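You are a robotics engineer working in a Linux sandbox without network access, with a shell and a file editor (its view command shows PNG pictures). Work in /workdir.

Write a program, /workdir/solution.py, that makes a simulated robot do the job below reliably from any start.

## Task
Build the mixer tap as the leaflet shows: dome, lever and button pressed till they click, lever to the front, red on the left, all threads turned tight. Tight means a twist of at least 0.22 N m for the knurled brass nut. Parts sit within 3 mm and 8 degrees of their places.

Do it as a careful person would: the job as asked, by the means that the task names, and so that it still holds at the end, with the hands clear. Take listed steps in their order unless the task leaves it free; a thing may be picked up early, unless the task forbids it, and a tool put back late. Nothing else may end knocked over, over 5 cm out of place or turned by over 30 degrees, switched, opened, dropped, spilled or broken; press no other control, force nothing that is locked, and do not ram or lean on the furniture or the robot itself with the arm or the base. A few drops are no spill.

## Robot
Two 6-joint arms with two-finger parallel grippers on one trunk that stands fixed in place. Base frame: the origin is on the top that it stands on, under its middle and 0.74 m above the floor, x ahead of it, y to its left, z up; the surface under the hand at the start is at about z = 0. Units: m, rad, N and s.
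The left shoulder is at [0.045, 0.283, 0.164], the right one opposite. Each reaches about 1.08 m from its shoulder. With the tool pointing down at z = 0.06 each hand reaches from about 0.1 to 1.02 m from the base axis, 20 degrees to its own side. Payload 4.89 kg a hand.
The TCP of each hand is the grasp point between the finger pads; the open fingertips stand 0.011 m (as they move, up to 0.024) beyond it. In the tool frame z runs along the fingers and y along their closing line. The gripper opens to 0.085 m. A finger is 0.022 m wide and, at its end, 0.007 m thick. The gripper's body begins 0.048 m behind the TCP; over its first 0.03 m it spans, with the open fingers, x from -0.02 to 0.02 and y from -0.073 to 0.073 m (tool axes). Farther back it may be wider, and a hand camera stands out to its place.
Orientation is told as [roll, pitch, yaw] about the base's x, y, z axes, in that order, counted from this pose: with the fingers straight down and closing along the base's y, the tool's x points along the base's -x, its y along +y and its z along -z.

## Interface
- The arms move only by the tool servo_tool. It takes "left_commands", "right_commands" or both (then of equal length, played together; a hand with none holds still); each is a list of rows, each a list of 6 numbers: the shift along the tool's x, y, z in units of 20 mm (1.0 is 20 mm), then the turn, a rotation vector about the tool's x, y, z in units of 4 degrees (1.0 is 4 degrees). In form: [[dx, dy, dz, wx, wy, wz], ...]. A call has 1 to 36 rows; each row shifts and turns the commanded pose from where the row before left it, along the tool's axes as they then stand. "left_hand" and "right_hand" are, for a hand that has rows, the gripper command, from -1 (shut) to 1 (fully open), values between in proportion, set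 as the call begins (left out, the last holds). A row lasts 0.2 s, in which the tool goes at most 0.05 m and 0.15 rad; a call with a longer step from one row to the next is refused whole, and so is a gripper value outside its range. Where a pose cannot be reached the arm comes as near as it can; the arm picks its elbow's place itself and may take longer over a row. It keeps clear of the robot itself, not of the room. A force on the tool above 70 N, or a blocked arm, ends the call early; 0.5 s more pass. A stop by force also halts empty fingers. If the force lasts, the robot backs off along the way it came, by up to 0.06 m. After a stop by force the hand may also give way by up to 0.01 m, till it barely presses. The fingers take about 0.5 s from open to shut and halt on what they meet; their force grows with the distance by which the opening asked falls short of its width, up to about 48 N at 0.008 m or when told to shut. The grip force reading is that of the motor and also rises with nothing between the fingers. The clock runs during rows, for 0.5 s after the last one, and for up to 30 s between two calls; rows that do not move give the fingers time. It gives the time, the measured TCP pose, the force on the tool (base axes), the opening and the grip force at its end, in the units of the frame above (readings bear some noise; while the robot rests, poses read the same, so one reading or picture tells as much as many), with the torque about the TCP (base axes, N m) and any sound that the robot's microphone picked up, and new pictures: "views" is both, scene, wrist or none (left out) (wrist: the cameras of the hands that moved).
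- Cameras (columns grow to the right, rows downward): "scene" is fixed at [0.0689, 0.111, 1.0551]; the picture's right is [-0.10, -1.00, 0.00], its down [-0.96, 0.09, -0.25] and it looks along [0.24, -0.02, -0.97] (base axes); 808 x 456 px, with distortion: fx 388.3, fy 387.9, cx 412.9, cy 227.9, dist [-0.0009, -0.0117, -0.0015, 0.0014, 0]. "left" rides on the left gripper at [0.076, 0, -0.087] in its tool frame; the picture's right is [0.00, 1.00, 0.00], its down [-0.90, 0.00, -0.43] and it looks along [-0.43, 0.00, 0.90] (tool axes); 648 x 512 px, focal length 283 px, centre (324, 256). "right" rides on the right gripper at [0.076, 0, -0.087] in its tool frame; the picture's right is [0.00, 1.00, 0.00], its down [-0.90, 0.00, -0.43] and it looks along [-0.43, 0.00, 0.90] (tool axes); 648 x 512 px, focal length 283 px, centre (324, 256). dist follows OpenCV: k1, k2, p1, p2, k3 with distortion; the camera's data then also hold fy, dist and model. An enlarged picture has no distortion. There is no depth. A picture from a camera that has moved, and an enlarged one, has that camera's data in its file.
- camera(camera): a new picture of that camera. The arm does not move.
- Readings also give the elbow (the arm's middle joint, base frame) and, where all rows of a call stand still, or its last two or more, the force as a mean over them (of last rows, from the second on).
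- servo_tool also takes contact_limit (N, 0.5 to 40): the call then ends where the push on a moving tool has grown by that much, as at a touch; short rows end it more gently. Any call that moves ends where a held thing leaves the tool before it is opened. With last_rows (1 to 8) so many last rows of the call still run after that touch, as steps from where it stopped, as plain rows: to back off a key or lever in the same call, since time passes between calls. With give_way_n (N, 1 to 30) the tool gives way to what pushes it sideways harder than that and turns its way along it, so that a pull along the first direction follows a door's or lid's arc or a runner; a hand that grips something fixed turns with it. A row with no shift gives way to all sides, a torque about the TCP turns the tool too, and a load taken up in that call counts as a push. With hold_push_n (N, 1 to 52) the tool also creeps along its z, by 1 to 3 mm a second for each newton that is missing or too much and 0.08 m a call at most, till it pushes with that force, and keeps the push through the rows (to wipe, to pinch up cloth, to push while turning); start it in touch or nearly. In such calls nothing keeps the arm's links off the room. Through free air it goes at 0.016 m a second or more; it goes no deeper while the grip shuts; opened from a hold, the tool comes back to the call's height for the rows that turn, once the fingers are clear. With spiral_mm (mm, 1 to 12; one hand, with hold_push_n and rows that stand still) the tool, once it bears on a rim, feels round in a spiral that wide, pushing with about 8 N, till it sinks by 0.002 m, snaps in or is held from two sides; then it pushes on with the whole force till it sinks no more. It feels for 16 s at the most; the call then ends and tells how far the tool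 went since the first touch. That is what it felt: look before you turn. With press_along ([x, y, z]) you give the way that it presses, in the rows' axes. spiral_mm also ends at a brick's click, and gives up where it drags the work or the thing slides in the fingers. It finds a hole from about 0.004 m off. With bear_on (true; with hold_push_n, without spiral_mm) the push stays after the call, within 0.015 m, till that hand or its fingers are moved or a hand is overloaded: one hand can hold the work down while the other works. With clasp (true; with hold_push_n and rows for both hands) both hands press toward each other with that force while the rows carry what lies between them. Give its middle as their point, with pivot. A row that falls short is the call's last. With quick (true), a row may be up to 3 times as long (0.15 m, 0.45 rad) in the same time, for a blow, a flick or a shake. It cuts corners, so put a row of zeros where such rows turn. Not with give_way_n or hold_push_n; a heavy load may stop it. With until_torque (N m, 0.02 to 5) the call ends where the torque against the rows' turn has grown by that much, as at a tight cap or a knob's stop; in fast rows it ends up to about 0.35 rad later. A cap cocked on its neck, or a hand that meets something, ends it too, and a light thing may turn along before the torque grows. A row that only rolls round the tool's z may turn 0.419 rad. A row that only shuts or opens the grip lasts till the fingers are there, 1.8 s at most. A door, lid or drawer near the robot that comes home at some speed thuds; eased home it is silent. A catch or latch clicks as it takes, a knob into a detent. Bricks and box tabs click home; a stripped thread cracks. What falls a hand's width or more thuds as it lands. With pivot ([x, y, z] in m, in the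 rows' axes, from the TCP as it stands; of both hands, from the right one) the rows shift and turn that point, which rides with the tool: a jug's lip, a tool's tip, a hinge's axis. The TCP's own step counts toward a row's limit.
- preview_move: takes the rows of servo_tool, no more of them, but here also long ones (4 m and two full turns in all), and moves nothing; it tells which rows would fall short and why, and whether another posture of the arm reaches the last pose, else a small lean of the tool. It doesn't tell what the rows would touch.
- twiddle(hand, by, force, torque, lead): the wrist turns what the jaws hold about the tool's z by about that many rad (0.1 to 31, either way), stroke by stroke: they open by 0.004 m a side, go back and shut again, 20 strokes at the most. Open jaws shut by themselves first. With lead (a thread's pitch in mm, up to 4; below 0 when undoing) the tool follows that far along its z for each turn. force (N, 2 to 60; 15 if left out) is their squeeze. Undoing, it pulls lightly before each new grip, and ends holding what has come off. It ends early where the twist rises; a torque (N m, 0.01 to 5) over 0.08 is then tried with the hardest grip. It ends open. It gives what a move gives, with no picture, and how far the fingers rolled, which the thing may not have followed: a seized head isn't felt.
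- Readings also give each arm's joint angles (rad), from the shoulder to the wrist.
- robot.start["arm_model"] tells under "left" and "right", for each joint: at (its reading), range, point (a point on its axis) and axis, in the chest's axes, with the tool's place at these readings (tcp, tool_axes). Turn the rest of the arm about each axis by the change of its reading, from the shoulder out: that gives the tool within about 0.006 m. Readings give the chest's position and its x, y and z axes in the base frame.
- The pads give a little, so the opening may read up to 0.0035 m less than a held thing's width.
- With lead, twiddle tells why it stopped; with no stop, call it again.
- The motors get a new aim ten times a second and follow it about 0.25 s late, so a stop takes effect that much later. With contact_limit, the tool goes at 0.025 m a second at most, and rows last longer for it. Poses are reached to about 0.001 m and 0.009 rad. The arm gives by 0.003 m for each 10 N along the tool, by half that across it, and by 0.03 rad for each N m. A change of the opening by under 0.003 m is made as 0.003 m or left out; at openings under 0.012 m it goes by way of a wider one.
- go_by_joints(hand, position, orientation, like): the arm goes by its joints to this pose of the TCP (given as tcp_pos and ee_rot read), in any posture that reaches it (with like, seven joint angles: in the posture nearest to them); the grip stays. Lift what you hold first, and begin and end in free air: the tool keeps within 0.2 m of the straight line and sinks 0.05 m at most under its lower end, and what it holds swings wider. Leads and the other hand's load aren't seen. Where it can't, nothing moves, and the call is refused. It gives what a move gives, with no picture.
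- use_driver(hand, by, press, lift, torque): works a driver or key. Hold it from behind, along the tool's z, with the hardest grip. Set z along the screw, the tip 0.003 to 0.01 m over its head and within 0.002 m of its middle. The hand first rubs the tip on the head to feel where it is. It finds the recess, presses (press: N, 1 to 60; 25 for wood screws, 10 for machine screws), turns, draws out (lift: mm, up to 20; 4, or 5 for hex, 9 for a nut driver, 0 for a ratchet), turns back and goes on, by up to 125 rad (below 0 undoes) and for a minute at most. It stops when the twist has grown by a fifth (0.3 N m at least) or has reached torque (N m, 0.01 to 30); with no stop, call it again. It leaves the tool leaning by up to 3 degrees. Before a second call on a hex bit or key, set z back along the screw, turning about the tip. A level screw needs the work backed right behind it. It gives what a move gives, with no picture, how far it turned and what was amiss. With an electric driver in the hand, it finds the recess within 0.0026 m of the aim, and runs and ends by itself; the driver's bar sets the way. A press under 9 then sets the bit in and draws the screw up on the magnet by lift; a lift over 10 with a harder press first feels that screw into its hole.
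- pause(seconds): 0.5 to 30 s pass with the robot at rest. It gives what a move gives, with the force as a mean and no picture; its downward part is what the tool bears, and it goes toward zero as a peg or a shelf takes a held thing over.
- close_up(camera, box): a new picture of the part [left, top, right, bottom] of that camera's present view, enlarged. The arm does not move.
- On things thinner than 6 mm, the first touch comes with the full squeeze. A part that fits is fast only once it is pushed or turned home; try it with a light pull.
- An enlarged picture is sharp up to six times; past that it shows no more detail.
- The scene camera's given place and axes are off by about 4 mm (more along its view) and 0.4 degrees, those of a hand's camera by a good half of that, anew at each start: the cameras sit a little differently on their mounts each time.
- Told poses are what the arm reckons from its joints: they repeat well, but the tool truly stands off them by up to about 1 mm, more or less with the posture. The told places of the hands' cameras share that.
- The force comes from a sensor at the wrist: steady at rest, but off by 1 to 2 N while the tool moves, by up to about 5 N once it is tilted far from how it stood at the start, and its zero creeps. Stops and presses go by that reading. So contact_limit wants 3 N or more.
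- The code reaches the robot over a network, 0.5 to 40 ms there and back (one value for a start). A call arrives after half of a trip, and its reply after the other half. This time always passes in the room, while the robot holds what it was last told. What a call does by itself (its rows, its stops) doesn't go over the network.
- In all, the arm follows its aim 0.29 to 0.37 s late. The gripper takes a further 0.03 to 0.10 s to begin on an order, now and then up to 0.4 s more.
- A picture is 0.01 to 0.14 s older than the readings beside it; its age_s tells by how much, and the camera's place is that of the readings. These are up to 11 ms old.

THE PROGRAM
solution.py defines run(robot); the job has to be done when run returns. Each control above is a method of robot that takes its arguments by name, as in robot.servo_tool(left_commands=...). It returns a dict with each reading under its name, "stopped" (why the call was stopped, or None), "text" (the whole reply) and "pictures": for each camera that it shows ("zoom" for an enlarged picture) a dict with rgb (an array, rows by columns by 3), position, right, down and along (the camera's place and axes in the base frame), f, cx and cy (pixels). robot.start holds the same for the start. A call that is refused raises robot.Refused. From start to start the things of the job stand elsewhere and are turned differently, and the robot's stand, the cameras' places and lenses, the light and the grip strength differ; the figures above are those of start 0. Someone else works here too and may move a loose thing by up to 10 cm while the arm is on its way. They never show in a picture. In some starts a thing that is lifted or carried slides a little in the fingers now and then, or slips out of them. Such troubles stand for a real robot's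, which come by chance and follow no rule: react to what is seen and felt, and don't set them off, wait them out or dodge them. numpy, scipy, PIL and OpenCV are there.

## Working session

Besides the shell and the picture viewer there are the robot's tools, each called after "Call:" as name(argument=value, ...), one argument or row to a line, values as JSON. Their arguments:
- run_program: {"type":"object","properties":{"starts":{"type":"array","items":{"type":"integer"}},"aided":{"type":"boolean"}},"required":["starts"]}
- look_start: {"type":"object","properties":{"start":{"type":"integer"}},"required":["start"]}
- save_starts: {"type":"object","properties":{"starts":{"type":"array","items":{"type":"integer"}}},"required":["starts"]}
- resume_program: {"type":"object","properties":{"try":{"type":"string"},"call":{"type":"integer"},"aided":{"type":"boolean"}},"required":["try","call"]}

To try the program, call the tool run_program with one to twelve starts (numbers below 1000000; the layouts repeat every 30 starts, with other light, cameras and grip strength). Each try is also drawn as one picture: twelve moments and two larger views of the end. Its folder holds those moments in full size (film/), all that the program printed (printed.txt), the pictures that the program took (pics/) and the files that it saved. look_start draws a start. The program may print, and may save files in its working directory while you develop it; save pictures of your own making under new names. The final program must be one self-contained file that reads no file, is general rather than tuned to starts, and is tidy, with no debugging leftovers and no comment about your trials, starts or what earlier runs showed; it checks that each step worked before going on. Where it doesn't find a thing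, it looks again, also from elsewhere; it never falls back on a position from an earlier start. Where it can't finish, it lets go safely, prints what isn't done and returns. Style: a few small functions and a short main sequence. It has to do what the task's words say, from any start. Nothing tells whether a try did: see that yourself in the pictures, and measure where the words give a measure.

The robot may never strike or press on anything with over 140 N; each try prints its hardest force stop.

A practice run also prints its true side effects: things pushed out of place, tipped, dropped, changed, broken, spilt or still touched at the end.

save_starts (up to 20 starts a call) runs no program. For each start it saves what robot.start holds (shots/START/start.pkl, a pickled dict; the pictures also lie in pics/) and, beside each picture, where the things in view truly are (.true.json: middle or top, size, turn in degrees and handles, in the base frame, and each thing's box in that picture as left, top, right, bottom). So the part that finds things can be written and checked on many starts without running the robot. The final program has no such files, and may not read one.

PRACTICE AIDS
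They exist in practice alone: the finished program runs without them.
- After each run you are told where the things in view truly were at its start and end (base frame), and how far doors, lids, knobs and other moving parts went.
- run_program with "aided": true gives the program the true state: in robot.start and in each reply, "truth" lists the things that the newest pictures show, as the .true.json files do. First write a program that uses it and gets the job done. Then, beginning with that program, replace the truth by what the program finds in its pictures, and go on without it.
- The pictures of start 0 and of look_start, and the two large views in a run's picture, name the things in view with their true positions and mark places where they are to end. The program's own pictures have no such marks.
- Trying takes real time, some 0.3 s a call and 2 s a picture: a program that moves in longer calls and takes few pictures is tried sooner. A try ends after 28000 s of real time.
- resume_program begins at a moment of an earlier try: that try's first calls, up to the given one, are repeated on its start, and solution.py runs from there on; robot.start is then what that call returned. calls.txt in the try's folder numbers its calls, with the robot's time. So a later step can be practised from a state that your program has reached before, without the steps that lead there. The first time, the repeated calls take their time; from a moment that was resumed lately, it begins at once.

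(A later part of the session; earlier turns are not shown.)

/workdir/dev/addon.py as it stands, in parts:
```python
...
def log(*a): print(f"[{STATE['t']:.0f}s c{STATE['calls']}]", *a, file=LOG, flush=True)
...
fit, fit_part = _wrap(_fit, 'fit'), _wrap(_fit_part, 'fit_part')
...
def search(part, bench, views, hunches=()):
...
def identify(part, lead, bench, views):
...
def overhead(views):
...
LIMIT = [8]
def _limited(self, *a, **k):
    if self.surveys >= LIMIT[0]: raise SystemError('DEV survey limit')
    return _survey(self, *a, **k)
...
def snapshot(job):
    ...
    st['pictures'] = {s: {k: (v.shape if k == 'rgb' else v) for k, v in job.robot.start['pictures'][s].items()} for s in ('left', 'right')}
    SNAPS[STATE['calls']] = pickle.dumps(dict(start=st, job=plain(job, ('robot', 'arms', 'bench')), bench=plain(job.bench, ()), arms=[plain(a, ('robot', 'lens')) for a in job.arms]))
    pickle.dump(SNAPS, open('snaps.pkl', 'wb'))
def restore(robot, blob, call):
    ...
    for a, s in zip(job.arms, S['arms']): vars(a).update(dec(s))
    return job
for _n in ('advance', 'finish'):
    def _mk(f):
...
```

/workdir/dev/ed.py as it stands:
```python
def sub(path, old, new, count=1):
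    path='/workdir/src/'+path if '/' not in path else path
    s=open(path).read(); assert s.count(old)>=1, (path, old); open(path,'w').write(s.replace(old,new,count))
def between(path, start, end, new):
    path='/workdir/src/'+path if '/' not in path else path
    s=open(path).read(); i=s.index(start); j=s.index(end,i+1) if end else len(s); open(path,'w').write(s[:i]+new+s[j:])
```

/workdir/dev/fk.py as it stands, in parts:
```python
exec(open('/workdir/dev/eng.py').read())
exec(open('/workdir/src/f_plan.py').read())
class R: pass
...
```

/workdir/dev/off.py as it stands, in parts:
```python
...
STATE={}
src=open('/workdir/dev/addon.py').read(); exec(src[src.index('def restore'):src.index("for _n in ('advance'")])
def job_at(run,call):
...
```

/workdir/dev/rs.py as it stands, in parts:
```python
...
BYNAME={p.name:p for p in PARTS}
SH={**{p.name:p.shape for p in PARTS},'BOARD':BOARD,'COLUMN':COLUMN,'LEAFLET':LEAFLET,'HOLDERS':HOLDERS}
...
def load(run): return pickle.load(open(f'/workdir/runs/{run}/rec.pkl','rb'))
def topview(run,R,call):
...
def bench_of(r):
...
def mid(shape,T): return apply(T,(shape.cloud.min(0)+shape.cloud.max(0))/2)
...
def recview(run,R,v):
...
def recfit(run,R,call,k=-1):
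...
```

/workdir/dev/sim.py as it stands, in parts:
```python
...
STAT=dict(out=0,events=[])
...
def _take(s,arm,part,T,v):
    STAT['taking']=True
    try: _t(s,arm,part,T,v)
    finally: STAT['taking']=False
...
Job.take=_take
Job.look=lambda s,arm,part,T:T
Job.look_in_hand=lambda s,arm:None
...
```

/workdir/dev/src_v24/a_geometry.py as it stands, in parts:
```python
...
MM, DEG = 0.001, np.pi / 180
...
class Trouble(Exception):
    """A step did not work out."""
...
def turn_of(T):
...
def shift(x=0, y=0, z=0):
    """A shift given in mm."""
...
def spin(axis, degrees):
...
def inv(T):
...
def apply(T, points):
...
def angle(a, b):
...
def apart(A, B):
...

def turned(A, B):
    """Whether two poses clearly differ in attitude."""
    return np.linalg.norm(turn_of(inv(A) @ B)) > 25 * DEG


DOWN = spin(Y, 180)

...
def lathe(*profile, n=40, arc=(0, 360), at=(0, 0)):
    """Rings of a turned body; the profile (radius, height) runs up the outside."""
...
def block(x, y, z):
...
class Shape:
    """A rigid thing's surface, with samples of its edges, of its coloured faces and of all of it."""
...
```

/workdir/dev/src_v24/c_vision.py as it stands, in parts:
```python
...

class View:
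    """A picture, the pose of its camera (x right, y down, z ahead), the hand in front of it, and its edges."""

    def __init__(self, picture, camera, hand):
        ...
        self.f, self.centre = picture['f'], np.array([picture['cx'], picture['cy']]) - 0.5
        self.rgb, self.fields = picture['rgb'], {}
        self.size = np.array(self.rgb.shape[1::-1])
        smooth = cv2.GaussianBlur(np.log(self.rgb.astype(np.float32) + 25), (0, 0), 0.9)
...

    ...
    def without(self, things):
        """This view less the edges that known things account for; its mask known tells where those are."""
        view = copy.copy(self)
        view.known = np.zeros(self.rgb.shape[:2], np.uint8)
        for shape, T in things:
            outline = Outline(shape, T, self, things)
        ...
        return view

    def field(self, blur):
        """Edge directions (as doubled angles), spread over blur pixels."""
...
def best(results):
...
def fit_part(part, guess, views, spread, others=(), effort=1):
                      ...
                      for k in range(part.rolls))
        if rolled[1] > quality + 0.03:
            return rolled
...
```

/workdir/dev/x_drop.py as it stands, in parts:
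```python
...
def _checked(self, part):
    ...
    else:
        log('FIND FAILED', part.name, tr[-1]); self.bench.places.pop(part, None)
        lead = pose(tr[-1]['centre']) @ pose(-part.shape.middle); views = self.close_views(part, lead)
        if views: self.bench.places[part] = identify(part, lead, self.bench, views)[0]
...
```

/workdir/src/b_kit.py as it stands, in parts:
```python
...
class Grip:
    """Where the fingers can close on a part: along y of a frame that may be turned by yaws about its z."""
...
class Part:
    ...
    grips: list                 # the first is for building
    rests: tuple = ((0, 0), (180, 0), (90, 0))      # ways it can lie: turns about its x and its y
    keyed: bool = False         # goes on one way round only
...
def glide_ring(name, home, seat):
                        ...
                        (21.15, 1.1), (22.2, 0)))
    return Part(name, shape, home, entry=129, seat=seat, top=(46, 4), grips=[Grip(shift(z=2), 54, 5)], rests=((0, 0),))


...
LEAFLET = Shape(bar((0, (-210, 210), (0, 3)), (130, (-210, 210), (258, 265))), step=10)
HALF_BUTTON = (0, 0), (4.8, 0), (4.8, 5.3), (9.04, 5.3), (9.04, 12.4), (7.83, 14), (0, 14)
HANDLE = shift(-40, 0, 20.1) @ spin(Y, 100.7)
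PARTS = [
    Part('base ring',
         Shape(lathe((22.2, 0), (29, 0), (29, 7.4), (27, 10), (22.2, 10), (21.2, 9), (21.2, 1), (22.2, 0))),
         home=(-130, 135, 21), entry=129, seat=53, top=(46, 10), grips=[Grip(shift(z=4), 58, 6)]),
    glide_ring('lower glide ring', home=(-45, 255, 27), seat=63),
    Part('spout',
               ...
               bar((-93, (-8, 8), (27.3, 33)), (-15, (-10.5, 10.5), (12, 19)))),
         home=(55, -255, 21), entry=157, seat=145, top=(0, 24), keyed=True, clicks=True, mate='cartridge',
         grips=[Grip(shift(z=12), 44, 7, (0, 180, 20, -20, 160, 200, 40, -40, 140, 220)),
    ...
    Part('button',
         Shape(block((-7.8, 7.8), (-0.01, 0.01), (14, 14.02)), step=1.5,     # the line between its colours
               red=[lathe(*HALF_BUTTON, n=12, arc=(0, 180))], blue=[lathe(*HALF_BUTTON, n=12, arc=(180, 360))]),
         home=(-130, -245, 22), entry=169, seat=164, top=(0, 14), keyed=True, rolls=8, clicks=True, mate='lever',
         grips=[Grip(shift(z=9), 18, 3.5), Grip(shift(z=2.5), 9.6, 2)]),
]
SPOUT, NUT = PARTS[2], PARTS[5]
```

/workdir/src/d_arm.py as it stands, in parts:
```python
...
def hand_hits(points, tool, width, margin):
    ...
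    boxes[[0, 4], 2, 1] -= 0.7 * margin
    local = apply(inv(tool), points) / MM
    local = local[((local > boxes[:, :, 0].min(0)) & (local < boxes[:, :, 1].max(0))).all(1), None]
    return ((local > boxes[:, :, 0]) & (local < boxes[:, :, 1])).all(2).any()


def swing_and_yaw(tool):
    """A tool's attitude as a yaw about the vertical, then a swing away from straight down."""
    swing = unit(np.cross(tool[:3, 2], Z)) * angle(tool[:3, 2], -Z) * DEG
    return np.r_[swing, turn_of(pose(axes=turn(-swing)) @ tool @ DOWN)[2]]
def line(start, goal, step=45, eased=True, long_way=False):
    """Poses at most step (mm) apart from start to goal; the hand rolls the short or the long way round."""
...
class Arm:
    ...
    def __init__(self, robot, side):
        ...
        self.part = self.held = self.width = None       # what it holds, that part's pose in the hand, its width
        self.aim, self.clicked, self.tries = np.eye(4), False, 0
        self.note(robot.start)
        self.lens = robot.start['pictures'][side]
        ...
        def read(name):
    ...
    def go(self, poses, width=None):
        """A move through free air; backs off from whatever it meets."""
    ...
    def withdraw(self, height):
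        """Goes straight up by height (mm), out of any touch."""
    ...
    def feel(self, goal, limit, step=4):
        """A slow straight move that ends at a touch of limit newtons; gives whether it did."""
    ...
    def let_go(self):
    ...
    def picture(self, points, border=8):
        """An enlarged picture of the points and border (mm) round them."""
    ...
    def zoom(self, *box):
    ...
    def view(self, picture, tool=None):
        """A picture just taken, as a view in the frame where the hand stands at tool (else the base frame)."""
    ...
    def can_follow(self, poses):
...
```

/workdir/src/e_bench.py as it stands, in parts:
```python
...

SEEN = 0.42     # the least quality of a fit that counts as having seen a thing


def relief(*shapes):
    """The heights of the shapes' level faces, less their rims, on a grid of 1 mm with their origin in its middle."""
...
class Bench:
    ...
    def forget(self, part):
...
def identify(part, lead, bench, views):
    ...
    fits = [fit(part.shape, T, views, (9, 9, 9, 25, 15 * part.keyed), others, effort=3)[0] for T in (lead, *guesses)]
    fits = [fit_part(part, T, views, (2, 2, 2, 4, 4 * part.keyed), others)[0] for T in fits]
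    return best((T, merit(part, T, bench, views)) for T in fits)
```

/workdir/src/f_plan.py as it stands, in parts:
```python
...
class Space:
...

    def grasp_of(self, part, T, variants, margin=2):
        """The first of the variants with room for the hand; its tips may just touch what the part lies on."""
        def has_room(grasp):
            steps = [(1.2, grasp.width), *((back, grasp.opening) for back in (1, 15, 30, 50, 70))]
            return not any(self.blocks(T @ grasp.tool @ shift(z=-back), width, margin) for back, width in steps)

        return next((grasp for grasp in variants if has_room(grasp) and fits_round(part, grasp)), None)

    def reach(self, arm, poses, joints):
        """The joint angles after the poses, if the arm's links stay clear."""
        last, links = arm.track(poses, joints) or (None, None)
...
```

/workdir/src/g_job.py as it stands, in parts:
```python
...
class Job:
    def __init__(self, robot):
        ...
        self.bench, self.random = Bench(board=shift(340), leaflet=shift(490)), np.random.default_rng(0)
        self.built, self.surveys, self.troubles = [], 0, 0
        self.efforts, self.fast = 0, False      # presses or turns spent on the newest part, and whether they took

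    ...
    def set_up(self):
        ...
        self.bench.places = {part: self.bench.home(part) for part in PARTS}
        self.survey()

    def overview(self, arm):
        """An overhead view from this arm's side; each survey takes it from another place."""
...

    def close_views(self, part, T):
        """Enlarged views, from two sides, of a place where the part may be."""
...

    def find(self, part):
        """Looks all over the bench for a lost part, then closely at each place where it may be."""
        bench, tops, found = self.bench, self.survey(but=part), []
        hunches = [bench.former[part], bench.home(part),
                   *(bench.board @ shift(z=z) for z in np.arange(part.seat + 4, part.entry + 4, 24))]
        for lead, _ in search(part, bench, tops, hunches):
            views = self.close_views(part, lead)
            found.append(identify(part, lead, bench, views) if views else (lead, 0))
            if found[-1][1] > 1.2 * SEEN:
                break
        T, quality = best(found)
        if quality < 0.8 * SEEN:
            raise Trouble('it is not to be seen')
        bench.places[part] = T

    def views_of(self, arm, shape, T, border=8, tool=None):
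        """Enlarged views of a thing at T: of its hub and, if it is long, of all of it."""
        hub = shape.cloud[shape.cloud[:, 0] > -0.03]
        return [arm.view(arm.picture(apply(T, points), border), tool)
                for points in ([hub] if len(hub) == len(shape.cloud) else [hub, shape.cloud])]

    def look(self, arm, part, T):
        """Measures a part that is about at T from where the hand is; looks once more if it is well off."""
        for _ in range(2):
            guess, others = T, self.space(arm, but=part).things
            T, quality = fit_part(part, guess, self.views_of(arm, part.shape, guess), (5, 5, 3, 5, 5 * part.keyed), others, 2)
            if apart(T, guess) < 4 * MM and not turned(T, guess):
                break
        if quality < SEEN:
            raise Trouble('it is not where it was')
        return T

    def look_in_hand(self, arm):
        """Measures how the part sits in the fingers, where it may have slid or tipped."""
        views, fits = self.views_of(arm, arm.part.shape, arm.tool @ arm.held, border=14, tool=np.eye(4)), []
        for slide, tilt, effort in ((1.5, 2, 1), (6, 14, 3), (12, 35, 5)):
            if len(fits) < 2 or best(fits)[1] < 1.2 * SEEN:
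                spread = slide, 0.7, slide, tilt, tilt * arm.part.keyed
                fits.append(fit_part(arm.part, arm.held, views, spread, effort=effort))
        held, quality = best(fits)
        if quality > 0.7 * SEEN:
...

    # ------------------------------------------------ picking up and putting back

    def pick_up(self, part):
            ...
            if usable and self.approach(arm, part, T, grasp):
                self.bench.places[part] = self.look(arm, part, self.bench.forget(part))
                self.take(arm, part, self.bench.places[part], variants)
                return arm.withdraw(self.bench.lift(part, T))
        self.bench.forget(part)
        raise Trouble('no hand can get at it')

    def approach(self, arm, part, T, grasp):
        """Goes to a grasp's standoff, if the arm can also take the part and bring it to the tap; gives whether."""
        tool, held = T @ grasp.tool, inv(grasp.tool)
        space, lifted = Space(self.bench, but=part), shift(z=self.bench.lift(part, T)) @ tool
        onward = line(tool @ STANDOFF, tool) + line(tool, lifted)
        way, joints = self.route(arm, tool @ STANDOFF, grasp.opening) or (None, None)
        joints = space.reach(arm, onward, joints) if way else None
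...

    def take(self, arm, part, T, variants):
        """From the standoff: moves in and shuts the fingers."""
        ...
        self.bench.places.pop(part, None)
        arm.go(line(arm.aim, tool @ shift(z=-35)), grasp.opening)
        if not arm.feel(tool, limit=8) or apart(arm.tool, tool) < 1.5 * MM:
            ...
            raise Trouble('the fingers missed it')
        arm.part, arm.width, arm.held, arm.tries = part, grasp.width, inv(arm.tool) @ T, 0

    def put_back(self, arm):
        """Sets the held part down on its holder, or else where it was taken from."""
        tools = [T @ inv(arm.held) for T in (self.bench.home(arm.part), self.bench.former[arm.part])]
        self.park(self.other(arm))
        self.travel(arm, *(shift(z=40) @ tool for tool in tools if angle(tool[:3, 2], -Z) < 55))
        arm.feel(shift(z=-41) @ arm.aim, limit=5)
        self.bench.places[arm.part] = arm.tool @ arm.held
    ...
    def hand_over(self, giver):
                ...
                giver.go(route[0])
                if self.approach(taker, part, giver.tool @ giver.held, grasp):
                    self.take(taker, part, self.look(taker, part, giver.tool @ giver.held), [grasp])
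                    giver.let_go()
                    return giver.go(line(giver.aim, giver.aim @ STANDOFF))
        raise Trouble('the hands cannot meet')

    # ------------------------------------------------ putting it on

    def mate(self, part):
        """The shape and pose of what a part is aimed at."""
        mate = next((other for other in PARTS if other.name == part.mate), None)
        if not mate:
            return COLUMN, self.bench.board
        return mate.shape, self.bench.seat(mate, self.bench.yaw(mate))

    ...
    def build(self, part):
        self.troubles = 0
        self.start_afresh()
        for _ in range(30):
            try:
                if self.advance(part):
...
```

View /tmp/m.png

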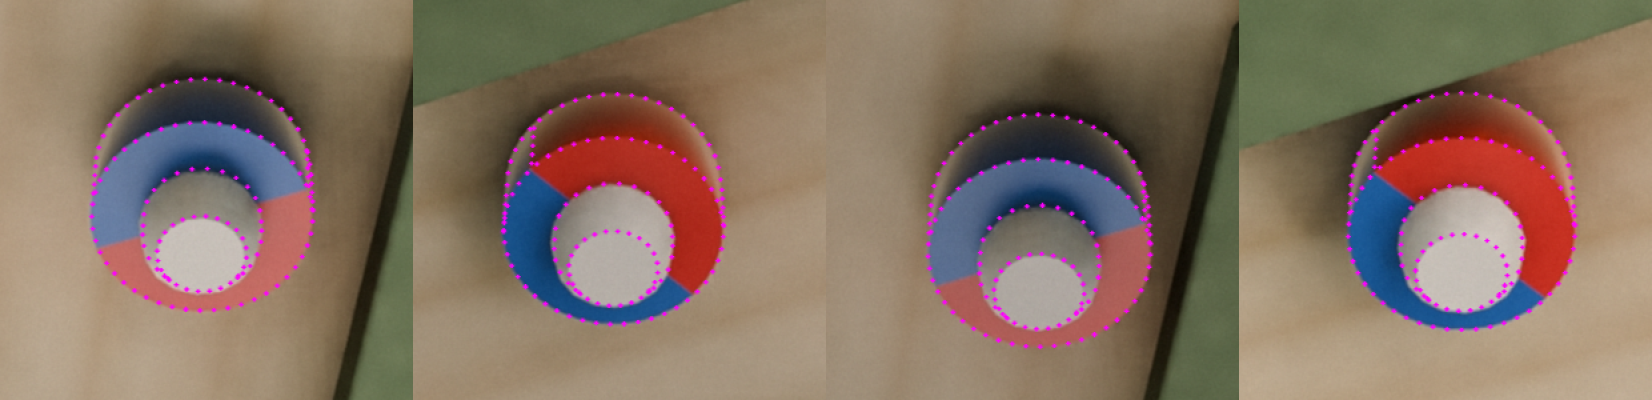

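```bash
cd /workdir; cp -r src dev/src_v26; cat > /tmp/e.py <<'E'
exec(open('/workdir/dev/ed.py').read())
# kit
sub('b_kit.py',"HALF_BUTTON = (0, 0), (4.8, 0), (4.8, 5.3), (9.04, 5.3),","HALF_BUTTON = (4.9, 5.3), (9.04, 5.3),")
sub('b_kit.py',"""         Shape(block((-7.8, 7.8), (-0.01, 0.01), (14, 14.02)), step=1.5,     # the line between its colours
""","""         Shape(lathe((0, 0), (3.6, 0), (4.8, 2.2), (4.8, 5.3), (4.9, 5.3), n=24),
               *(block((-r, r), (-0.01, 0.01), (z, z + 0.02)) for r, z in ((9, 5.28), (7.8, 14))), step=1.5,
""")
sub('b_kit.py',"Grip(shift(z=2.5), 9.6, 2)]","Grip(shift(z=2.5), 9.6, 2.3)]")
sub('b_kit.py',"entry=157, seat=145,","entry=157, seat=146,")
sub('b_kit.py',"rests: tuple = ((0, 0), (180, 0), (90, 0))      #","rests: tuple = ((0, 0), (45, 0), (90, 0), (135, 0), (180, 0))       #")
sub('b_kit.py',"grips=[Grip(shift(z=2), 54, 5)], rests=((0, 0),))","grips=[Grip(shift(z=2), 54, 5)],\n                rests=((0, 0), (40, 0)))")
sub('a_geometry.py','''def turned(A, B):
    """Whether two poses clearly differ in attitude."""
    return np.linalg.norm(turn_of(inv(A) @ B)) > 25 * DEG''','''def turned(A, B, degrees=25):
    """Whether two poses clearly differ in attitude."""
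    return np.linalg.norm(turn_of(inv(A) @ B)) > degrees * DEG''')
# vision
sub('c_vision.py',"        self.rgb, self.fields = picture['rgb'], {}\n","        self.rgb, self.fields, self.known = picture['rgb'], {}, np.zeros(picture['rgb'].shape[:2], np.uint8)\n")
sub('c_vision.py',"        view.known = np.zeros(self.rgb.shape[:2], np.uint8)\n","        view.known = self.known.copy()\n")
sub('c_vision.py',"if rolled[1] > quality + 0.03:","if rolled[1] > quality + 0.05:")
s=open('/workdir/src/c_vision.py').read()+'''

def fit_widening(part, guess, views, spreads, others=()):
    """Fits with growing spreads; a wider one has to be clearly better to count."""
    fits = []
    for level, spread in enumerate(spreads):
        if level < 2 or best(fits)[1] < 1.2 * SEEN:
            T, quality = fit_part(part, guess, views, (*spread, spread[3] * part.keyed), others, effort=1 + 2 * level)
            fits.append((T, quality - 0.03 * level))
    return best(fits)
'''
open('/workdir/src/c_vision.py','w').write(s)
sub('e_bench.py',"SEEN = 0.42     # the least quality of a fit that counts as having seen a thing\n\n\n","")
sub('c_vision.py',"class View:","SEEN = 0.42     # the least quality of a fit that counts as having seen a thing\n\n\nclass View:")
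sub('e_bench.py',"""    fits = [fit_part(part, T, views, (2, 2, 2, 4, 4 * part.keyed), others)[0] for T in fits]
    return best((T, merit(part, T, bench, views)) for T in fits)""","""    flip = shift(z=part.top[1]) @ spin(X, 180)
    fits += [fit(part.shape, T @ flip, views, (4, 4, 6, 12, 8 * part.keyed), others, effort=2)[0] for T in fits]
    fits = sorted(fits, key=lambda T: -merit(part, T, bench, views))[:4]
    fits = [fit_part(part, T, views, (2, 2, 2, 4, 4 * part.keyed), others)[0] for T in fits]
    return best((T, merit(part, T, bench, views) * (1 if len(views) > 1 else 0.6)) for T in fits)""")
# plan
between('f_plan.py',"    def grasp_of(self","    def reach(",'''    def grasp_of(self, part, T, variants, margin=2):
        """The first of the variants with room for the hand; only if need be, its tips touch what the part lies on."""
        def has_room(grasp, spare):
            steps = [(-spare, grasp.width), *((back, grasp.opening) for back in (1, 15, 30, 50, 70))]
            return not any(self.blocks(T @ grasp.tool @ shift(z=-back), width, margin) for back, width in steps)

        return next((grasp for spare in (0.3, -1.2) for grasp in variants
                     if has_room(grasp, spare) and fits_round(part, grasp)), None)

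''')
# job
sub('g_job.py',"        self.built, self.surveys, self.troubles = [], 0, 0\n","""        self.built, self.backdrops = [], {}     # backdrops: where each arm's first overview shows fixed edges
        self.troubles, self.misses, self.checked = 0, 0, []     # misses: searches in vain; checked: their leads
""")
between('g_job.py',"        self.survey()\n\n    def overview","    def close_views",'''        for arm, top in zip(self.arms, self.survey()):
            bare = top.without([(part.shape, T) for part, T in self.bench.places.items()])
            self.backdrops[arm] = np.uint8(np.linalg.norm(bare.field(1.5), axis=2) > 0.3)

    def overview(self, arm):
        """An overhead view from this arm's side; after a search in vain, from another place."""
        places = np.roll(((360, 110, 400, 0, 12), (290, 130, 380, 10, 28), (420, 220, 380, -25, 15)), -self.misses, 0)
        self.park(self.other(arm))
        self.travel(arm, *(shift(x, y * arm.sign, z) @ pointing(yaw * arm.sign, lean) for x, y, z, yaw, lean in places),
                    width=85)
        whole = self.robot.camera(camera=arm.side)['pictures'][arm.side]
        height, width = whole['rgb'].shape[:2]
        tiles = [arm.zoom(width * x, height * y, width * (x + 0.36), height * (y + 0.52))
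                 for x in (0, 0.32, 0.64) for y in (0, 0.48)]
        top = overhead(arm.view(picture) for picture in (whole, *tiles))
        if arm in self.backdrops and not self.misses:
            top.known = self.backdrops[arm]
        return top

    def survey(self, but=None):
        """Checks where the loose parts are and searches for those that have moved; gives the overhead views."""
        tops = [self.overview(arm) for arm in self.arms]
        bench, loose = self.bench, [part for part in PARTS if part not in (*self.built, but)]
        if SPOUT in self.built:
            bench.places[SPOUT], _ = best(fit(SPOUT.shape, bench.seat(SPOUT, yaw), tops, (1, 1, 1, 0, 3), bench.things(SPOUT))
                                          for yaw in range(-120, 121, 5))
        for part in [part for part in loose if part in bench.places]:
            if fit(part.shape, bench.places[part], tops, (2, 2, 1, 1, 2 * part.keyed), bench.things(part))[1] < SEEN:
                bench.forget(part)
        for part in [part for part in loose if part not in bench.places]:
            T, quality = search(part, bench, tops, [bench.former[part]])[0]
            if quality > 1.2 * SEEN:
                bench.places[part], _ = fit_part(part, T, tops, (1, 1, 1, 2, 2 * part.keyed), bench.things())
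        return tops

''')
between('g_job.py',"    def find(self, part):","    def views_of",'''    def find(self, part):
        """Looks all over the bench for a lost part, then closely at the likeliest places."""
        def promise(lead):
            return lead[1] - 0.15 * sum(apart(lead[0], T) < 0.02 for T in self.checked)

        bench, tops = self.bench, self.survey(but=part)
        hunches = [bench.former[part], bench.home(part),
                   *(bench.board @ shift(z=z) for z in np.arange(part.seat + 4, part.entry + 4, 24))]
        for lead, _ in sorted(search(part, bench, tops, hunches), key=promise, reverse=True)[:5]:
            self.checked.append(lead)
            views = self.close_views(part, lead)
            T, quality = identify(part, lead, bench, views) if views else (lead, 0)
            if quality > SEEN:
                bench.places[part], self.misses = T, 0
                return
        self.misses += 1
        raise Trouble('it is not to be seen')

''')
between('g_job.py',"    def look(self, arm, part, T):","    # ------------------------------------------------ picking",'''    def look(self, arm, part, T):
        """Measures a part that is about at T from where the hand is; looks once more if it is well off."""
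        for _ in range(2):
            guess, views = T, self.views_of(arm, part.shape, T)
            T, quality = fit_widening(part, guess, views, ((2, 2, 1, 2), (6, 6, 4, 8)), self.space(arm, but=part).things)
            if apart(T, guess) < 4 * MM and not turned(T, guess):
                break
        if quality < SEEN:
            raise Trouble('it is not where it was')
        return T

    def look_in_hand(self, arm):
        """Measures how the part sits in the fingers, where it may have slid or tipped."""
        views = self.views_of(arm, arm.part.shape, arm.tool @ arm.held, border=14, tool=np.eye(4))
        held, quality = fit_widening(arm.part, arm.held, views, [(d, 0.7, d, 2.4 * d) for d in (1.2, 6, 13)])
        if quality > 0.7 * SEEN:
            arm.held = held

''')
sub('g_job.py',"""                self.bench.places[part] = self.look(arm, part, self.bench.forget(part))
                self.take(arm, part, self.bench.places[part], variants)
                return arm.withdraw(self.bench.lift(part, T))
        self.bench.forget(part)
        raise Trouble('no hand can get at it')
""","""                break
        else:
            self.bench.forget(part)
            raise Trouble('no hand can get at it')
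        T = self.bench.places[part] = self.look(arm, part, self.bench.forget(part))
        grasp = space.grasp_of(part, T, variants, margin=1)
        if not grasp or turned(arm.aim, T @ grasp.tool) or not arm.can_follow(line(arm.aim, T @ grasp.tool)):
            raise Trouble('it lies differently than it seemed')
        self.take(arm, part, self.bench.forget(part), grasp)
        arm.source = arm.aim
        arm.withdraw(self.bench.lift(part, T))
""")
between('g_job.py',"    def take(self, arm, part, T, variants):","        arm.go(line(arm.aim, tool @ shift(z=-35))",'''    def take(self, arm, part, T, grasp):
        """From the standoff: moves in and shuts the fingers."""
        tool = T @ grasp.tool
''')
sub('g_job.py',"arm.part, arm.width, arm.held, arm.tries = part, grasp.width, inv(arm.tool) @ T, 0","arm.part, arm.width, arm.held, arm.tries, arm.source = part, grasp.width, inv(arm.tool) @ T, 0, None")
sub('d_arm.py',"        self.aim, self.clicked, self.tries = np.eye(4), False, 0\n","        self.source, self.tries = None, 0               # where it took that part, and how often it tried with it\n        self.aim, self.clicked = np.eye(4), False\n")
between('g_job.py',"        tools = [T @ inv(arm.held) for T in (self.bench.home","        arm.feel(shift(z=-41)",'''        yaws = (0, 90, -90, 180) if arm.part.shape.radius < 0.05 else (0,)
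        tools = [self.bench.home(arm.part) @ spin(Z, yaw) @ inv(arm.held) for yaw in yaws] + [arm.source]
        self.park(self.other(arm))
        self.travel(arm, *(shift(z=40) @ tool for tool in tools if tool is not None and angle(tool[:3, 2], -Z) < 55))
''')
between('g_job.py',"                if self.approach(taker, part, giver.tool @ giver.held, grasp):","    # ------------------------------------------------ putting it on",'''                if self.approach(taker, part, giver.tool @ giver.held, grasp):
                    break
        else:
            raise Trouble('the hands cannot meet')
        expected = giver.tool @ giver.held
        T = self.look(taker, part, expected)
        if apart(T @ grasp.tool, expected @ grasp.tool) > 3.5 * MM or turned(T, expected, 10):
            giver.held = inv(giver.tool) @ T
            raise Trouble('it sits differently in the fingers than it seemed')
        self.take(taker, part, T, grasp)
        giver.let_go()
        giver.go(line(giver.aim, giver.aim @ STANDOFF))

''')
sub('g_job.py',"""        self.troubles = 0
        self.start_afresh()
        for _ in range(30):
""","""        self.troubles, self.checked = 0, []
        self.start_afresh()
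        for _ in itertools.takewhile(lambda step: self.misses < 6, range(30)):
""")
sub('/workdir/dev/addon.py',"""    if self.surveys >= LIMIT[0]: raise SystemError('DEV survey limit')""","""    self.surveys = getattr(self, 'surveys', 0) + 1
    if self.surveys > LIMIT[0]: raise SystemError('DEV survey limit')""")
sub('/workdir/dev/addon.py',"job=plain(job, ('robot', 'arms', 'bench'))","job=plain(job, ('robot', 'arms', 'bench', 'backdrops')), backdrops={a.side: __import__('zlib').compress(m.tobytes()) for a, m in job.backdrops.items()}")
sub('/workdir/dev/addon.py',"    return job\n","    job.backdrops = {a: np.frombuffer(__import__('zlib').decompress(S['backdrops'][a.side]), np.uint8).reshape(1400, 1000).copy() for a in job.arms if a.side in S.get('backdrops', {})}\n    return job\n")
E
python /tmp/e.py; dev/mk.sh; cat > /tmp/t.py <<'E'
exec(open('/workdir/dev/rs.py').read())
for run in sys.argv[1:]:
    R=load(run); T0=[r for r in R if r['kind']=='top']; S=[r for r in R if r['kind']=='search']
    first=[topview(run,R,t['call']) for t in T0[:2]]; s0=[s for s in S if s['views'][0]==T0[0]['call']][-1]
    places={**s0['places']}; places.update({s['name']:s['leads'][0][0] for s in S if s['views']==s0['views'] and s['leads'][0][1]>.5})
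    masks=[np.uint8(np.linalg.norm(t.without([(SH[n],U) for n,U in places.items()]).field(1.5),axis=2)>.3) for t in first]
    for s in S:
        if len(s['hunches'])<2: continue
        tops=[topview(run,R,c) for c in s['views']]; ok=0
        for t in tops:
            for f,m in zip(first,masks):
                if np.linalg.norm(t.eye-f.eye)<.005: t.known=m; ok+=1
        if ok<2: continue
        part=BYNAME[s['name']]; t=time.time(); L=search(part,bench_of(s),tops,s['hunches'])
        miss=lambda T:min([np.linalg.norm(mid(part.shape,T)-t['centre'])*1e3 for t in s['truth']] or [999])
        print(run[4:],s['name'][:9],'old',' '.join(f'{q:.2f}/{miss(T):.0f}' for T,q in s['leads'][:3]),'| new',' '.join(f'{q:.2f}/{miss(T):.0f}' for T,q in L[:5]),f'{time.time()-t:.0f}s',flush=True)
E
(python /tmp/t.py 026_start47 026_start55 026_start38 > /tmp/o1 2>&1 &) ; timeout 560 python /tmp/t.py 026_start33 026_start41 024_start2 024_start11 024_start10 > /tmp/o2 2>&1; cat /tmp/o1 /tmp/o2
```

```text
1587 solution.py
start47 spout old 0.65/7 0.27/547 0.24/319 | new 0.63/7 0.63/7 0.63/7 0.36/38 0.28/41 27s
start47 nut old 0.89/4 0.67/154 0.32/228 | new 0.69/4 0.44/671 0.31/36 0.28/37 0.23/181 9s
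start55 nut old 0.88/1 0.65/199 0.62/156 | new 0.79/0 0.32/35 0.16/34 0.16/245 0.13/365 7s
start38 cartridge old 0.97/1 0.70/3 0.23/21 | new 0.97/1 0.70/3 0.68/3 0.22/55 0.19/19 10s
start38 lever old 0.76/1 0.22/110 0.22/193 | new 0.78/791 0.71/1 0.71/1 0.37/66 0.18/749 13s
start38 button old 0.67/1 0.27/461 0.20/553 | new 0.80/1 -0.01/496 -0.01/496 -0.02/439 -0.03/364 9s
start38 button old 0.83/2 0.66/2 0.35/456 | new 0.92/2 0.66/1 0.06/414 0.01/723 0.00/497 7s
start33 spout old 0.83/3 0.83/3 0.73/3 | new 0.83/3 0.83/3 0.73/3 0.73/2 0.54/29 27s
start33 nut old 0.83/2 0.43/143 0.27/89 | new 0.71/2 0.20/89 0.15/535 0.15/516 0.12/461 8s
start41 spout old 0.60/6 0.59/6 0.52/20 | new 0.60/6 0.59/6 0.53/20 0.51/93 0.51/125 28s
start2 lower gli old 0.88/4 0.25/15 0.22/92 | new 0.80/570 0.59/3 0.32/169 0.29/65 0.27/18 7s
start2 dome old 0.77/5 0.76/6 0.68/5 | new 0.53/6 0.51/6 0.45/5 0.15/368 0.14/217 8s
start11 spout old 0.74/3 0.28/401 0.26/117 | new 0.50/2 0.28/30 0.25/23 0.25/23 0.23/31 29s
start11 nut old 0.86/3 0.86/3 0.36/213 | new 0.71/3 0.71/3 0.62/3 0.42/200 0.42/200 10s
start11 button old 0.48/3 0.48/6 0.30/8 | new 0.77/4 0.74/4 0.65/3 0.21/336 0.05/214 10s
start10 spout old 0.77/4 0.43/694 0.26/162 | new 0.73/4 0.31/30 0.25/17 0.23/163 0.20/109 28s
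start10 cartridge old 0.89/3 0.66/4 0.30/294 | new 0.89/3 0.66/4 0.25/3 0.15/36 0.08/210 11s
start10 cartridge old 0.94/3 0.70/4 0.51/28 | new 0.95/3 0.71/4 0.23/3 0.16/36 0.13/215 12s
start10 cartridge old 0.90/3 0.67/3 0.29/293 | new 0.89/3 0.67/3 0.24/3 0.10/241 0.10/35 12s
start10 dome old 0.54/7 0.49/312 0.39/195 | new 0.80/2 0.80/2 0.79/2 0.12/151 0.11/283 8s
```

```bash
cd /workdir; cat > /tmp/t.py <<'E'
exec(open('/workdir/dev/rs.py').read())
for run,name,k in (('026_start50','spout',0),('026_start38','button',0),('026_start55','dome',-1),('026_start47','base ring',-1),('026_start41','cartridge',0)):
    R=load(run); r=[r for r in R if r['kind']=='identify' and r['name']==name][k]; part=BYNAME[name]
    t=time.time(); T,q=identify(part,r['lead'],bench_of(r),[recview(run,R,v) for v in r['views']])
    print(run,name,round(r['q'],2),'->',round(q,2),mid(part.shape,T)*1e3,round(angle(T[:3,2],Z)),r['truth'][-1]['centre'],r['truth'][-1]['tilt'],f'{time.time()-t:.0f}s')
R=load('026_start38')
for c in (715,752,801,838,1009,758,769,1015):
    r,vs,o=recfit('026_start38',R,c,0); inh=c in(758,769,1015)
    T,q=fit_widening(BYNAME['button'],r['guess'],vs,[(d, 0.7, d, 2.4 * d) for d in (1.2, 6, 13)] if inh else ((2, 2, 1, 2), (6, 6, 4, 8)),o)
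    print(c,round(q,2),mid(SH['button'],T)*1e3,round(angle(T[:3,2],Z)),turn_of(inv(r['guess'])@T)/DEG,[(t['centre'],t['tilt']) for t in r['truth'] if 'button' in t['name'] and not inh])
E
python /tmp/t.py; sed -i "s/^Job.look=/Job.survey=lambda s,but=None:None\nJob.look=/" dev/sim.py; timeout 300 python /tmp/a.py 8 13
```

```text
026_start50 spout 0.62 -> 0.7 [266.12 143.09  37.99] 173 [0.266, 0.142, 0.037] 172 20s
026_start38 button 0.58 -> 0.81 [ 197.79 -179.6    22.34] 180 [0.198, -0.179, 0.022] 180 17s
026_start55 dome 0.75 -> 0.76 [534.84  43.42  29.56] 52 [0.536, 0.044, 0.03] 52 9s
026_start47 base ring 0.82 -> 0.81 [471.74 122.67  40.14] 130 [0.472, 0.123, 0.04] 130 8s
026_start41 cartridge 0.88 -> 0.88 [ 210.76 -202.64   46.64] 0 [0.211, -0.203, 0.046] 0 16s
715 0.85 [ 197.75 -179.57   22.35] 179 [ 0.44  0.56 -0.98] [([0.198, -0.179, 0.022], 180)]
752 0.84 [ 194.67 -173.67   22.65] 179 [ 0.58  0.12 -0.51] [([0.195, -0.173, 0.022], 180)]
801 0.92 [265.68 118.79  22.3 ] 180 [-0.24  0.16  0.74] [([0.266, 0.119, 0.022], 180)]
838 0.92 [266.74 118.72  22.46] 180 [  0.16   0.24 -21.02] [([0.266, 0.119, 0.022], 180)]
1009 0.91 [271.3  120.99  22.42] 179 [ 0.26  0.46 -9.36] [([0.271, 0.121, 0.022], 180)]
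758 0.84 [-0.32 -0.05 27.78] 6 [ 1.79  5.94 -3.36] []
769 0.76 [ 0.09 -0.06 27.29] 7 [  1.82  -0.75 137.47] []
1015 0.91 [-0.76  0.04 20.23] 6 [-2.25  5.86 -0.04] []
8 ok out 0.553 r:w58,c0,l0 +16 l:w54,c0,l0 +6 l:w54,c0,l0 l:w54,c6,l12 +5 r:w9,c0,l0 r:w50,c0,l0 r:w57,c0,l0 r:w44,c0,l0 r:w18,c14,l12 102s
cartridge: the fingers missed it
cartridge: the fingers missed it
cartridge: the fingers missed it
cartridge: the fingers missed it
cartridge: the fingers missed it
cartridge: the fingers missed it
cartridge: the fingers missed it
cartridge: the fingers missed it
cartridge: the fingers missed it
cartridge: the fingers missed it
cartridge: the fingers missed it
cartridge: the fingers missed it
cartridge: the fingers missed it
cartridge: the fingers missed it
cartridge: the fingers missed it
13 FAIL 4 the cartridge could not be fitted out 0.503 l:w58,c0,l0 +16 l:w54,c0,l0 +6 l:w54,c0,l0 l:w54,c6,l12 +5 r:w35,c0,l6 r:w35,c0,l6 r:w35,c0,l6 r:w35,c4,l6 r:w35,c8,l6 r:w35,c12,l6 r:w35,c16,l6 r:w35,c26,l30 134s
```

```bash
cd /workdir; cat > /tmp/e.py <<'E'
exec(open('/workdir/dev/ed.py').read())
between('f_plan.py',"    def grasp_of(self","    def reach(",'''    def grasp_of(self, part, T, variants, margin=2):
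        """The first of the variants with room for the hand; only if need be, its tips touch what the part lies on."""
        def has_room(grasp, width, *backs):
            return not any(self.blocks(T @ grasp.tool @ shift(z=-back), width, margin) for back in backs)

        touching = None
        for grasp in variants:
            if (has_room(grasp, grasp.width, 1.2) and has_room(grasp, grasp.opening, 1, 15, 30, 50, 70)
                    and fits_round(part, grasp)):
                if has_room(grasp, grasp.width, -0.3):
                    return grasp
                touching = touching or grasp
        return touching

''')
sub('a_geometry.py',"DOWN = spin(Y, 180)","DOWN = spin(Y, 180)")
sub('d_arm.py',"""    local = apply(inv(tool), points) / MM
    local = local[((local > boxes[:, :, 0].min(0)) & (local < boxes[:, :, 1].max(0))).all(1), None]
    return ((local > boxes[:, :, 0]) & (local < boxes[:, :, 1])).all(2).any()""","""    for axis, origin, low, high in zip(tool[:3, 2::-1].T, tool[:3, 3] @ tool[:3, 2::-1], boxes[:, ::-1, 0].min(0), boxes[:, ::-1, 1].max(0)):
        along = (points @ axis - origin) / MM
        points = points[(low < along) & (along < high)]
    local = apply(inv(tool), points)[:, None] / MM
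    return ((local > boxes[:, :, 0]) & (local < boxes[:, :, 1])).all(2).any()""")
sub('/workdir/dev/sim.py',"    STAT['taking']=True\n","    STAT.update(taking=True,w=v.width,g=v)\n")
E
python /tmp/e.py; cat > /tmp/p.py <<'E'
import cProfile,pstats,sys
sys.argv=['a','13']
cProfile.run(open('/tmp/a.py').read(),'/tmp/prof'); pstats.Stats('/tmp/prof').sort_stats('tottime').print_stats(8)
E
timeout 500 python /tmp/p.py | cut -c1-170 | grep -v "^$"
```

```text
13 ok out 0.503 l:w58,c0,l0 +16 l:w54,c0,l0 +6 l:w54,c0,l0 l:w54,c6,l12 +5 r:w35,c0,l6 l:w9,c10,l27 r:w50,c0,l0 r:w57,c0,l0 r:w44,c0,l0 r:w18,c4,l0 33s
Tue Dec 29 18:05:39 2026    /tmp/prof
         11449474 function calls (11432411 primitive calls) in 34.132 seconds
   Ordered by: internal time
   List reduced from 2640 to 8 due to restriction <8>
   ncalls  tottime  percall  cumtime  percall filename:lineno(function)
    39018   15.134    0.000   20.347    0.001 <string>:31(hand_hits)
   394707    4.243    0.000    4.243    0.000 {method 'reduce' of 'numpy.ufunc' objects}
        9    1.019    0.113    2.702    0.300 <string>:18(grasps)
   185137    0.953    0.000    0.985    0.000 <string>:56(apply)
      106    0.717    0.007    1.008    0.010 <string>:55(__init__)
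    48446    0.604    0.000    1.798    0.000 <string>:36(above_floor)
   484394    0.576    0.000    1.640    0.000 <string>:29(pose)
```

```bash
cd /workdir; cat > /tmp/e.py <<'E'
exec(open('/workdir/dev/ed.py').read())
between('d_arm.py',"    for axis, origin, low, high in zip(","\n\ndef swing_and_yaw","""    local = apply(inv(tool), points) / MM
    for axis in (2, 1, 0):
        local = local[(boxes[:, axis].min() < local[:, axis]) & (local[:, axis] < boxes[:, axis].max())]
    return ((local[:, None] > boxes[:, :, 0]) & (local[:, None] < boxes[:, :, 1])).all(2).any()
""")
sub('/workdir/dev/x_drop.py',"""        log('FIND FAILED', part.name, tr[-1]); self.bench.places.pop(part, None)
""","""        log('FIND FAILED', part.name, 'missed' if T is None else 'WRONG', self.misses, tr[-1])
        if T is None and self.misses < 3: raise Trouble('it is not to be seen')
        if T is not None and self.troubles < 4: return
        self.bench.places.pop(part, None); self.misses = 0
""")
E
python /tmp/e.py; timeout 300 python /tmp/a.py 13; python dev/resume.py 026_start50 154
```

```text
13 ok out 0.503 l:w58,c0,l0 +16 l:w54,c0,l0 +6 l:w54,c0,l0 l:w54,c6,l12 +5 r:w35,c0,l6 l:w9,c10,l27 r:w50,c0,l0 r:w57,c0,l0 r:w44,c0,l0 r:w18,c4,l0 38s
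1603 solution.py
resume at call 154
```

Call:
resume_program(
  try="026_start50",
  call=154,
  aided=true,
)

```text
start 50: the program ran to its end; ended at 354 s after 51 calls; force stops 0; side effects: mixer spout is still touched; picture: runs/027_start50/film.png
truly, at the start (base frame, m): tap base ring middle [0.255, 0.155, 0.026], turned -90.0 degrees; glide ring middle [0.25, 0.275, 0.029], turned -90.0 degrees; tap spout middle [0.386, 0.185, 0.049], turned -90.0 degrees; glide ring middle [0.34, 0.275, 0.029], turned -90.0 degrees; tap cartridge middle [0.194, -0.143, 0.046], turned 25.0 degrees; knurled brass nut middle [0.35, -0.13, 0.026], turned -90.0 degrees; tap dome middle [0.445, -0.13, 0.032], turned -90.0 degrees; tap lever middle [0.404, -0.235, 0.038], turned -90.0 degrees; hot and cold button middle [0.255, -0.225, 0.029], turned -90.0 degrees; tap leaflet middle [0.648, -0.049, 0.133], turned -92.0 degrees; tap body middle [0.385, 0.02, 0.072], turned -90.0 degrees
truly, at the end (base frame, m): tap base ring middle [0.385, 0.02, 0.058], turned -90.0 degrees; glide ring middle [0.25, 0.275, 0.029], turned -90.0 degrees; tap spout middle [0.453, -0.012, 0.258], turned -104.0 degrees; glide ring middle [0.385, 0.02, 0.065], turned 175.0 degrees; tap cartridge middle [0.194, -0.143, 0.046], turned 25.0 degrees; knurled brass nut middle [0.35, -0.13, 0.026], turned -90.0 degrees; tap dome middle [0.445, -0.13, 0.032], turned -90.0 degrees; tap lever middle [0.404, -0.235, 0.038], turned -90.0 degrees; hot and cold button middle [0.255, -0.225, 0.029], turned -90.0 degrees; tap body middle [0.385, 0.02, 0.072], turned -90.0 degrees; tap kit board middle [0.34, 0.02, 0.023], turned -90.0 degrees; tap leaflet middle [0.648, -0.049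, 0.133], turned -92.0 degrees
spout: no clear way for the left arm
spout: no clear way for the left arm
spout: no clear way for the left arm
spout: no clear way for the left arm
spout: no clear way for the left arm
spout: no clear way for the left arm
spout: no clear way for the left arm
spout: no clear way for the left arm
spout: no clear way for the left arm
spout: no clear way for the left arm
spout: no clear way for the left arm
spout: no clear way for the left arm
spout: no clear way for the left arm
spout: no clear way for the left arm
spout: no clear way for the left arm
spout: no clear way for the left arm
spout: no clear way for the left arm
spout: no clear way for the left arm
spout: no clear way for the left arm
spout: no clear way for the left arm
spout: no clear way for the left arm
spout: no clear way for the left arm
spout: no clear way for the left arm
spout: no clear way for the left arm
spout: no clear way for the left arm
spout: no clear way for the left arm
spout: no clear way for the left arm
Stopped: the spout could not be fitted. Not done: spout, upper glide ring, cartridge, nut, dome, lever, button
The left hand stays where it is: no clear way for the left arm
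The right hand stays where it is: no clear way for the left arm
```

```bash
cd /workdir; grep -v "pics \['top" runs/027_start50/log.txt | cut -c1-200 | head -24; ls runs/027_start50/film | tail -3
```

```text
[0s c154] find spout
[0s c154] survey
[242s c174]   search spout mid [269.3 144.4  60.3] yaw 54 tilt 7 0.70/24 0.70/24 0.62/53 0.62/16 0.60/132 0.60/129 0.60/135 TRUE [266. 142.  37.] yaw 233 tilt 172 28s
[287s c182]   identify spout q=0.73 mid [266.  142.9  38.6] yaw 52 tilt 172 TRUE [266. 142.  37.] yaw 233 tilt 172 [179, 182] 21s
[287s c182] pick_up spout
[319s c186]   fit spout q=0.79  d=[ 0.11 -0.19 -0.02] dr=[ 0.07 -0.08 -0.68] mid [266.7  142.21  38.67] yaw 53.0 tilt 172.2 TRUE [266. 142.  37.] yaw 233 tilt 172 pics [185, 186]
[319s c186]   fit spout q=0.79  d=[ 0.11 -0.19 -0.02] dr=[ 0.07 -0.09 -0.68] mid [266.7  142.21  38.68] yaw 53.0 tilt 172.2 TRUE [266. 142.  37.] yaw 233 tilt 172 pics [185, 186]
[319s c187] take left spout  grasp [-62.81   0.    14.04] r[  -0. -177.   -0.] open 32 b=False
[324s c189]     servo_tool {'contact_limit': 8} [270.1 146.4  58.1] F [0.5, 0.2, 0.5] w 31.5 []
[325s c190]   -> held [ 63.84   0.03 -10.57] r[ -0.38 177.16   0.27] w 20.7 lean 5
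[326s c191] hand_over left
[326s c193]   fit spout q=0.77 INHAND d=[-0.02  0.48  0.42] dr=[ 1.34 -0.01 -0.59] at [ 63.83   0.51 -10.16] pics [192, 193]
[326s c193]   fit spout q=0.77 INHAND d=[-0.02  0.48  0.42] dr=[ 1.35 -0.01 -0.62] at [ 63.83   0.51 -10.16] pics [192, 193]
[345s c200]   fit spout q=0.75  d=[ 0.04 -0.89  0.09] dr=[-2.96 -0.15  0.6 ] mid [452.43 -12.13 258.89] yaw -176.9 tilt 91.5 TRUE [453. -12. 260.] yaw -26 tilt 92 pics [199, 200]
[345s c200]   fit spout q=0.75  d=[ 0.04 -0.9   0.09] dr=[-2.96 -0.14  0.59] mid [452.43 -12.15 258.88] yaw -176.9 tilt 91.5 TRUE [453. -12. 260.] yaw -26 tilt 92 pics [199, 200]
[345s c200] take right spout  grasp [-0.   -3.22 53.16] r[  9.42   9.42 -89.64] open 66 b=True
[350s c202]     servo_tool {'contact_limit': 8} [387.6 -35.7 261.3] F [-0.4, 2.8, 0.8] w 66.3 []
[352s c203]   -> held [-7.59  0.12 53.33] r[  9.27  -9.3  -89.67] w 54.0 lean 80
[354s c205] put_on right
[354s c205]   TROUBLE in put_on no clear way for the left arm
[354s c205] put_on right
[354s c205]   TROUBLE in put_on no clear way for the left arm
[354s c205] put_back right
[354s c205]   TROUBLE in put_back no clear way for the left arm
09_236s.png
10_311s.png
11_354s.png
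```

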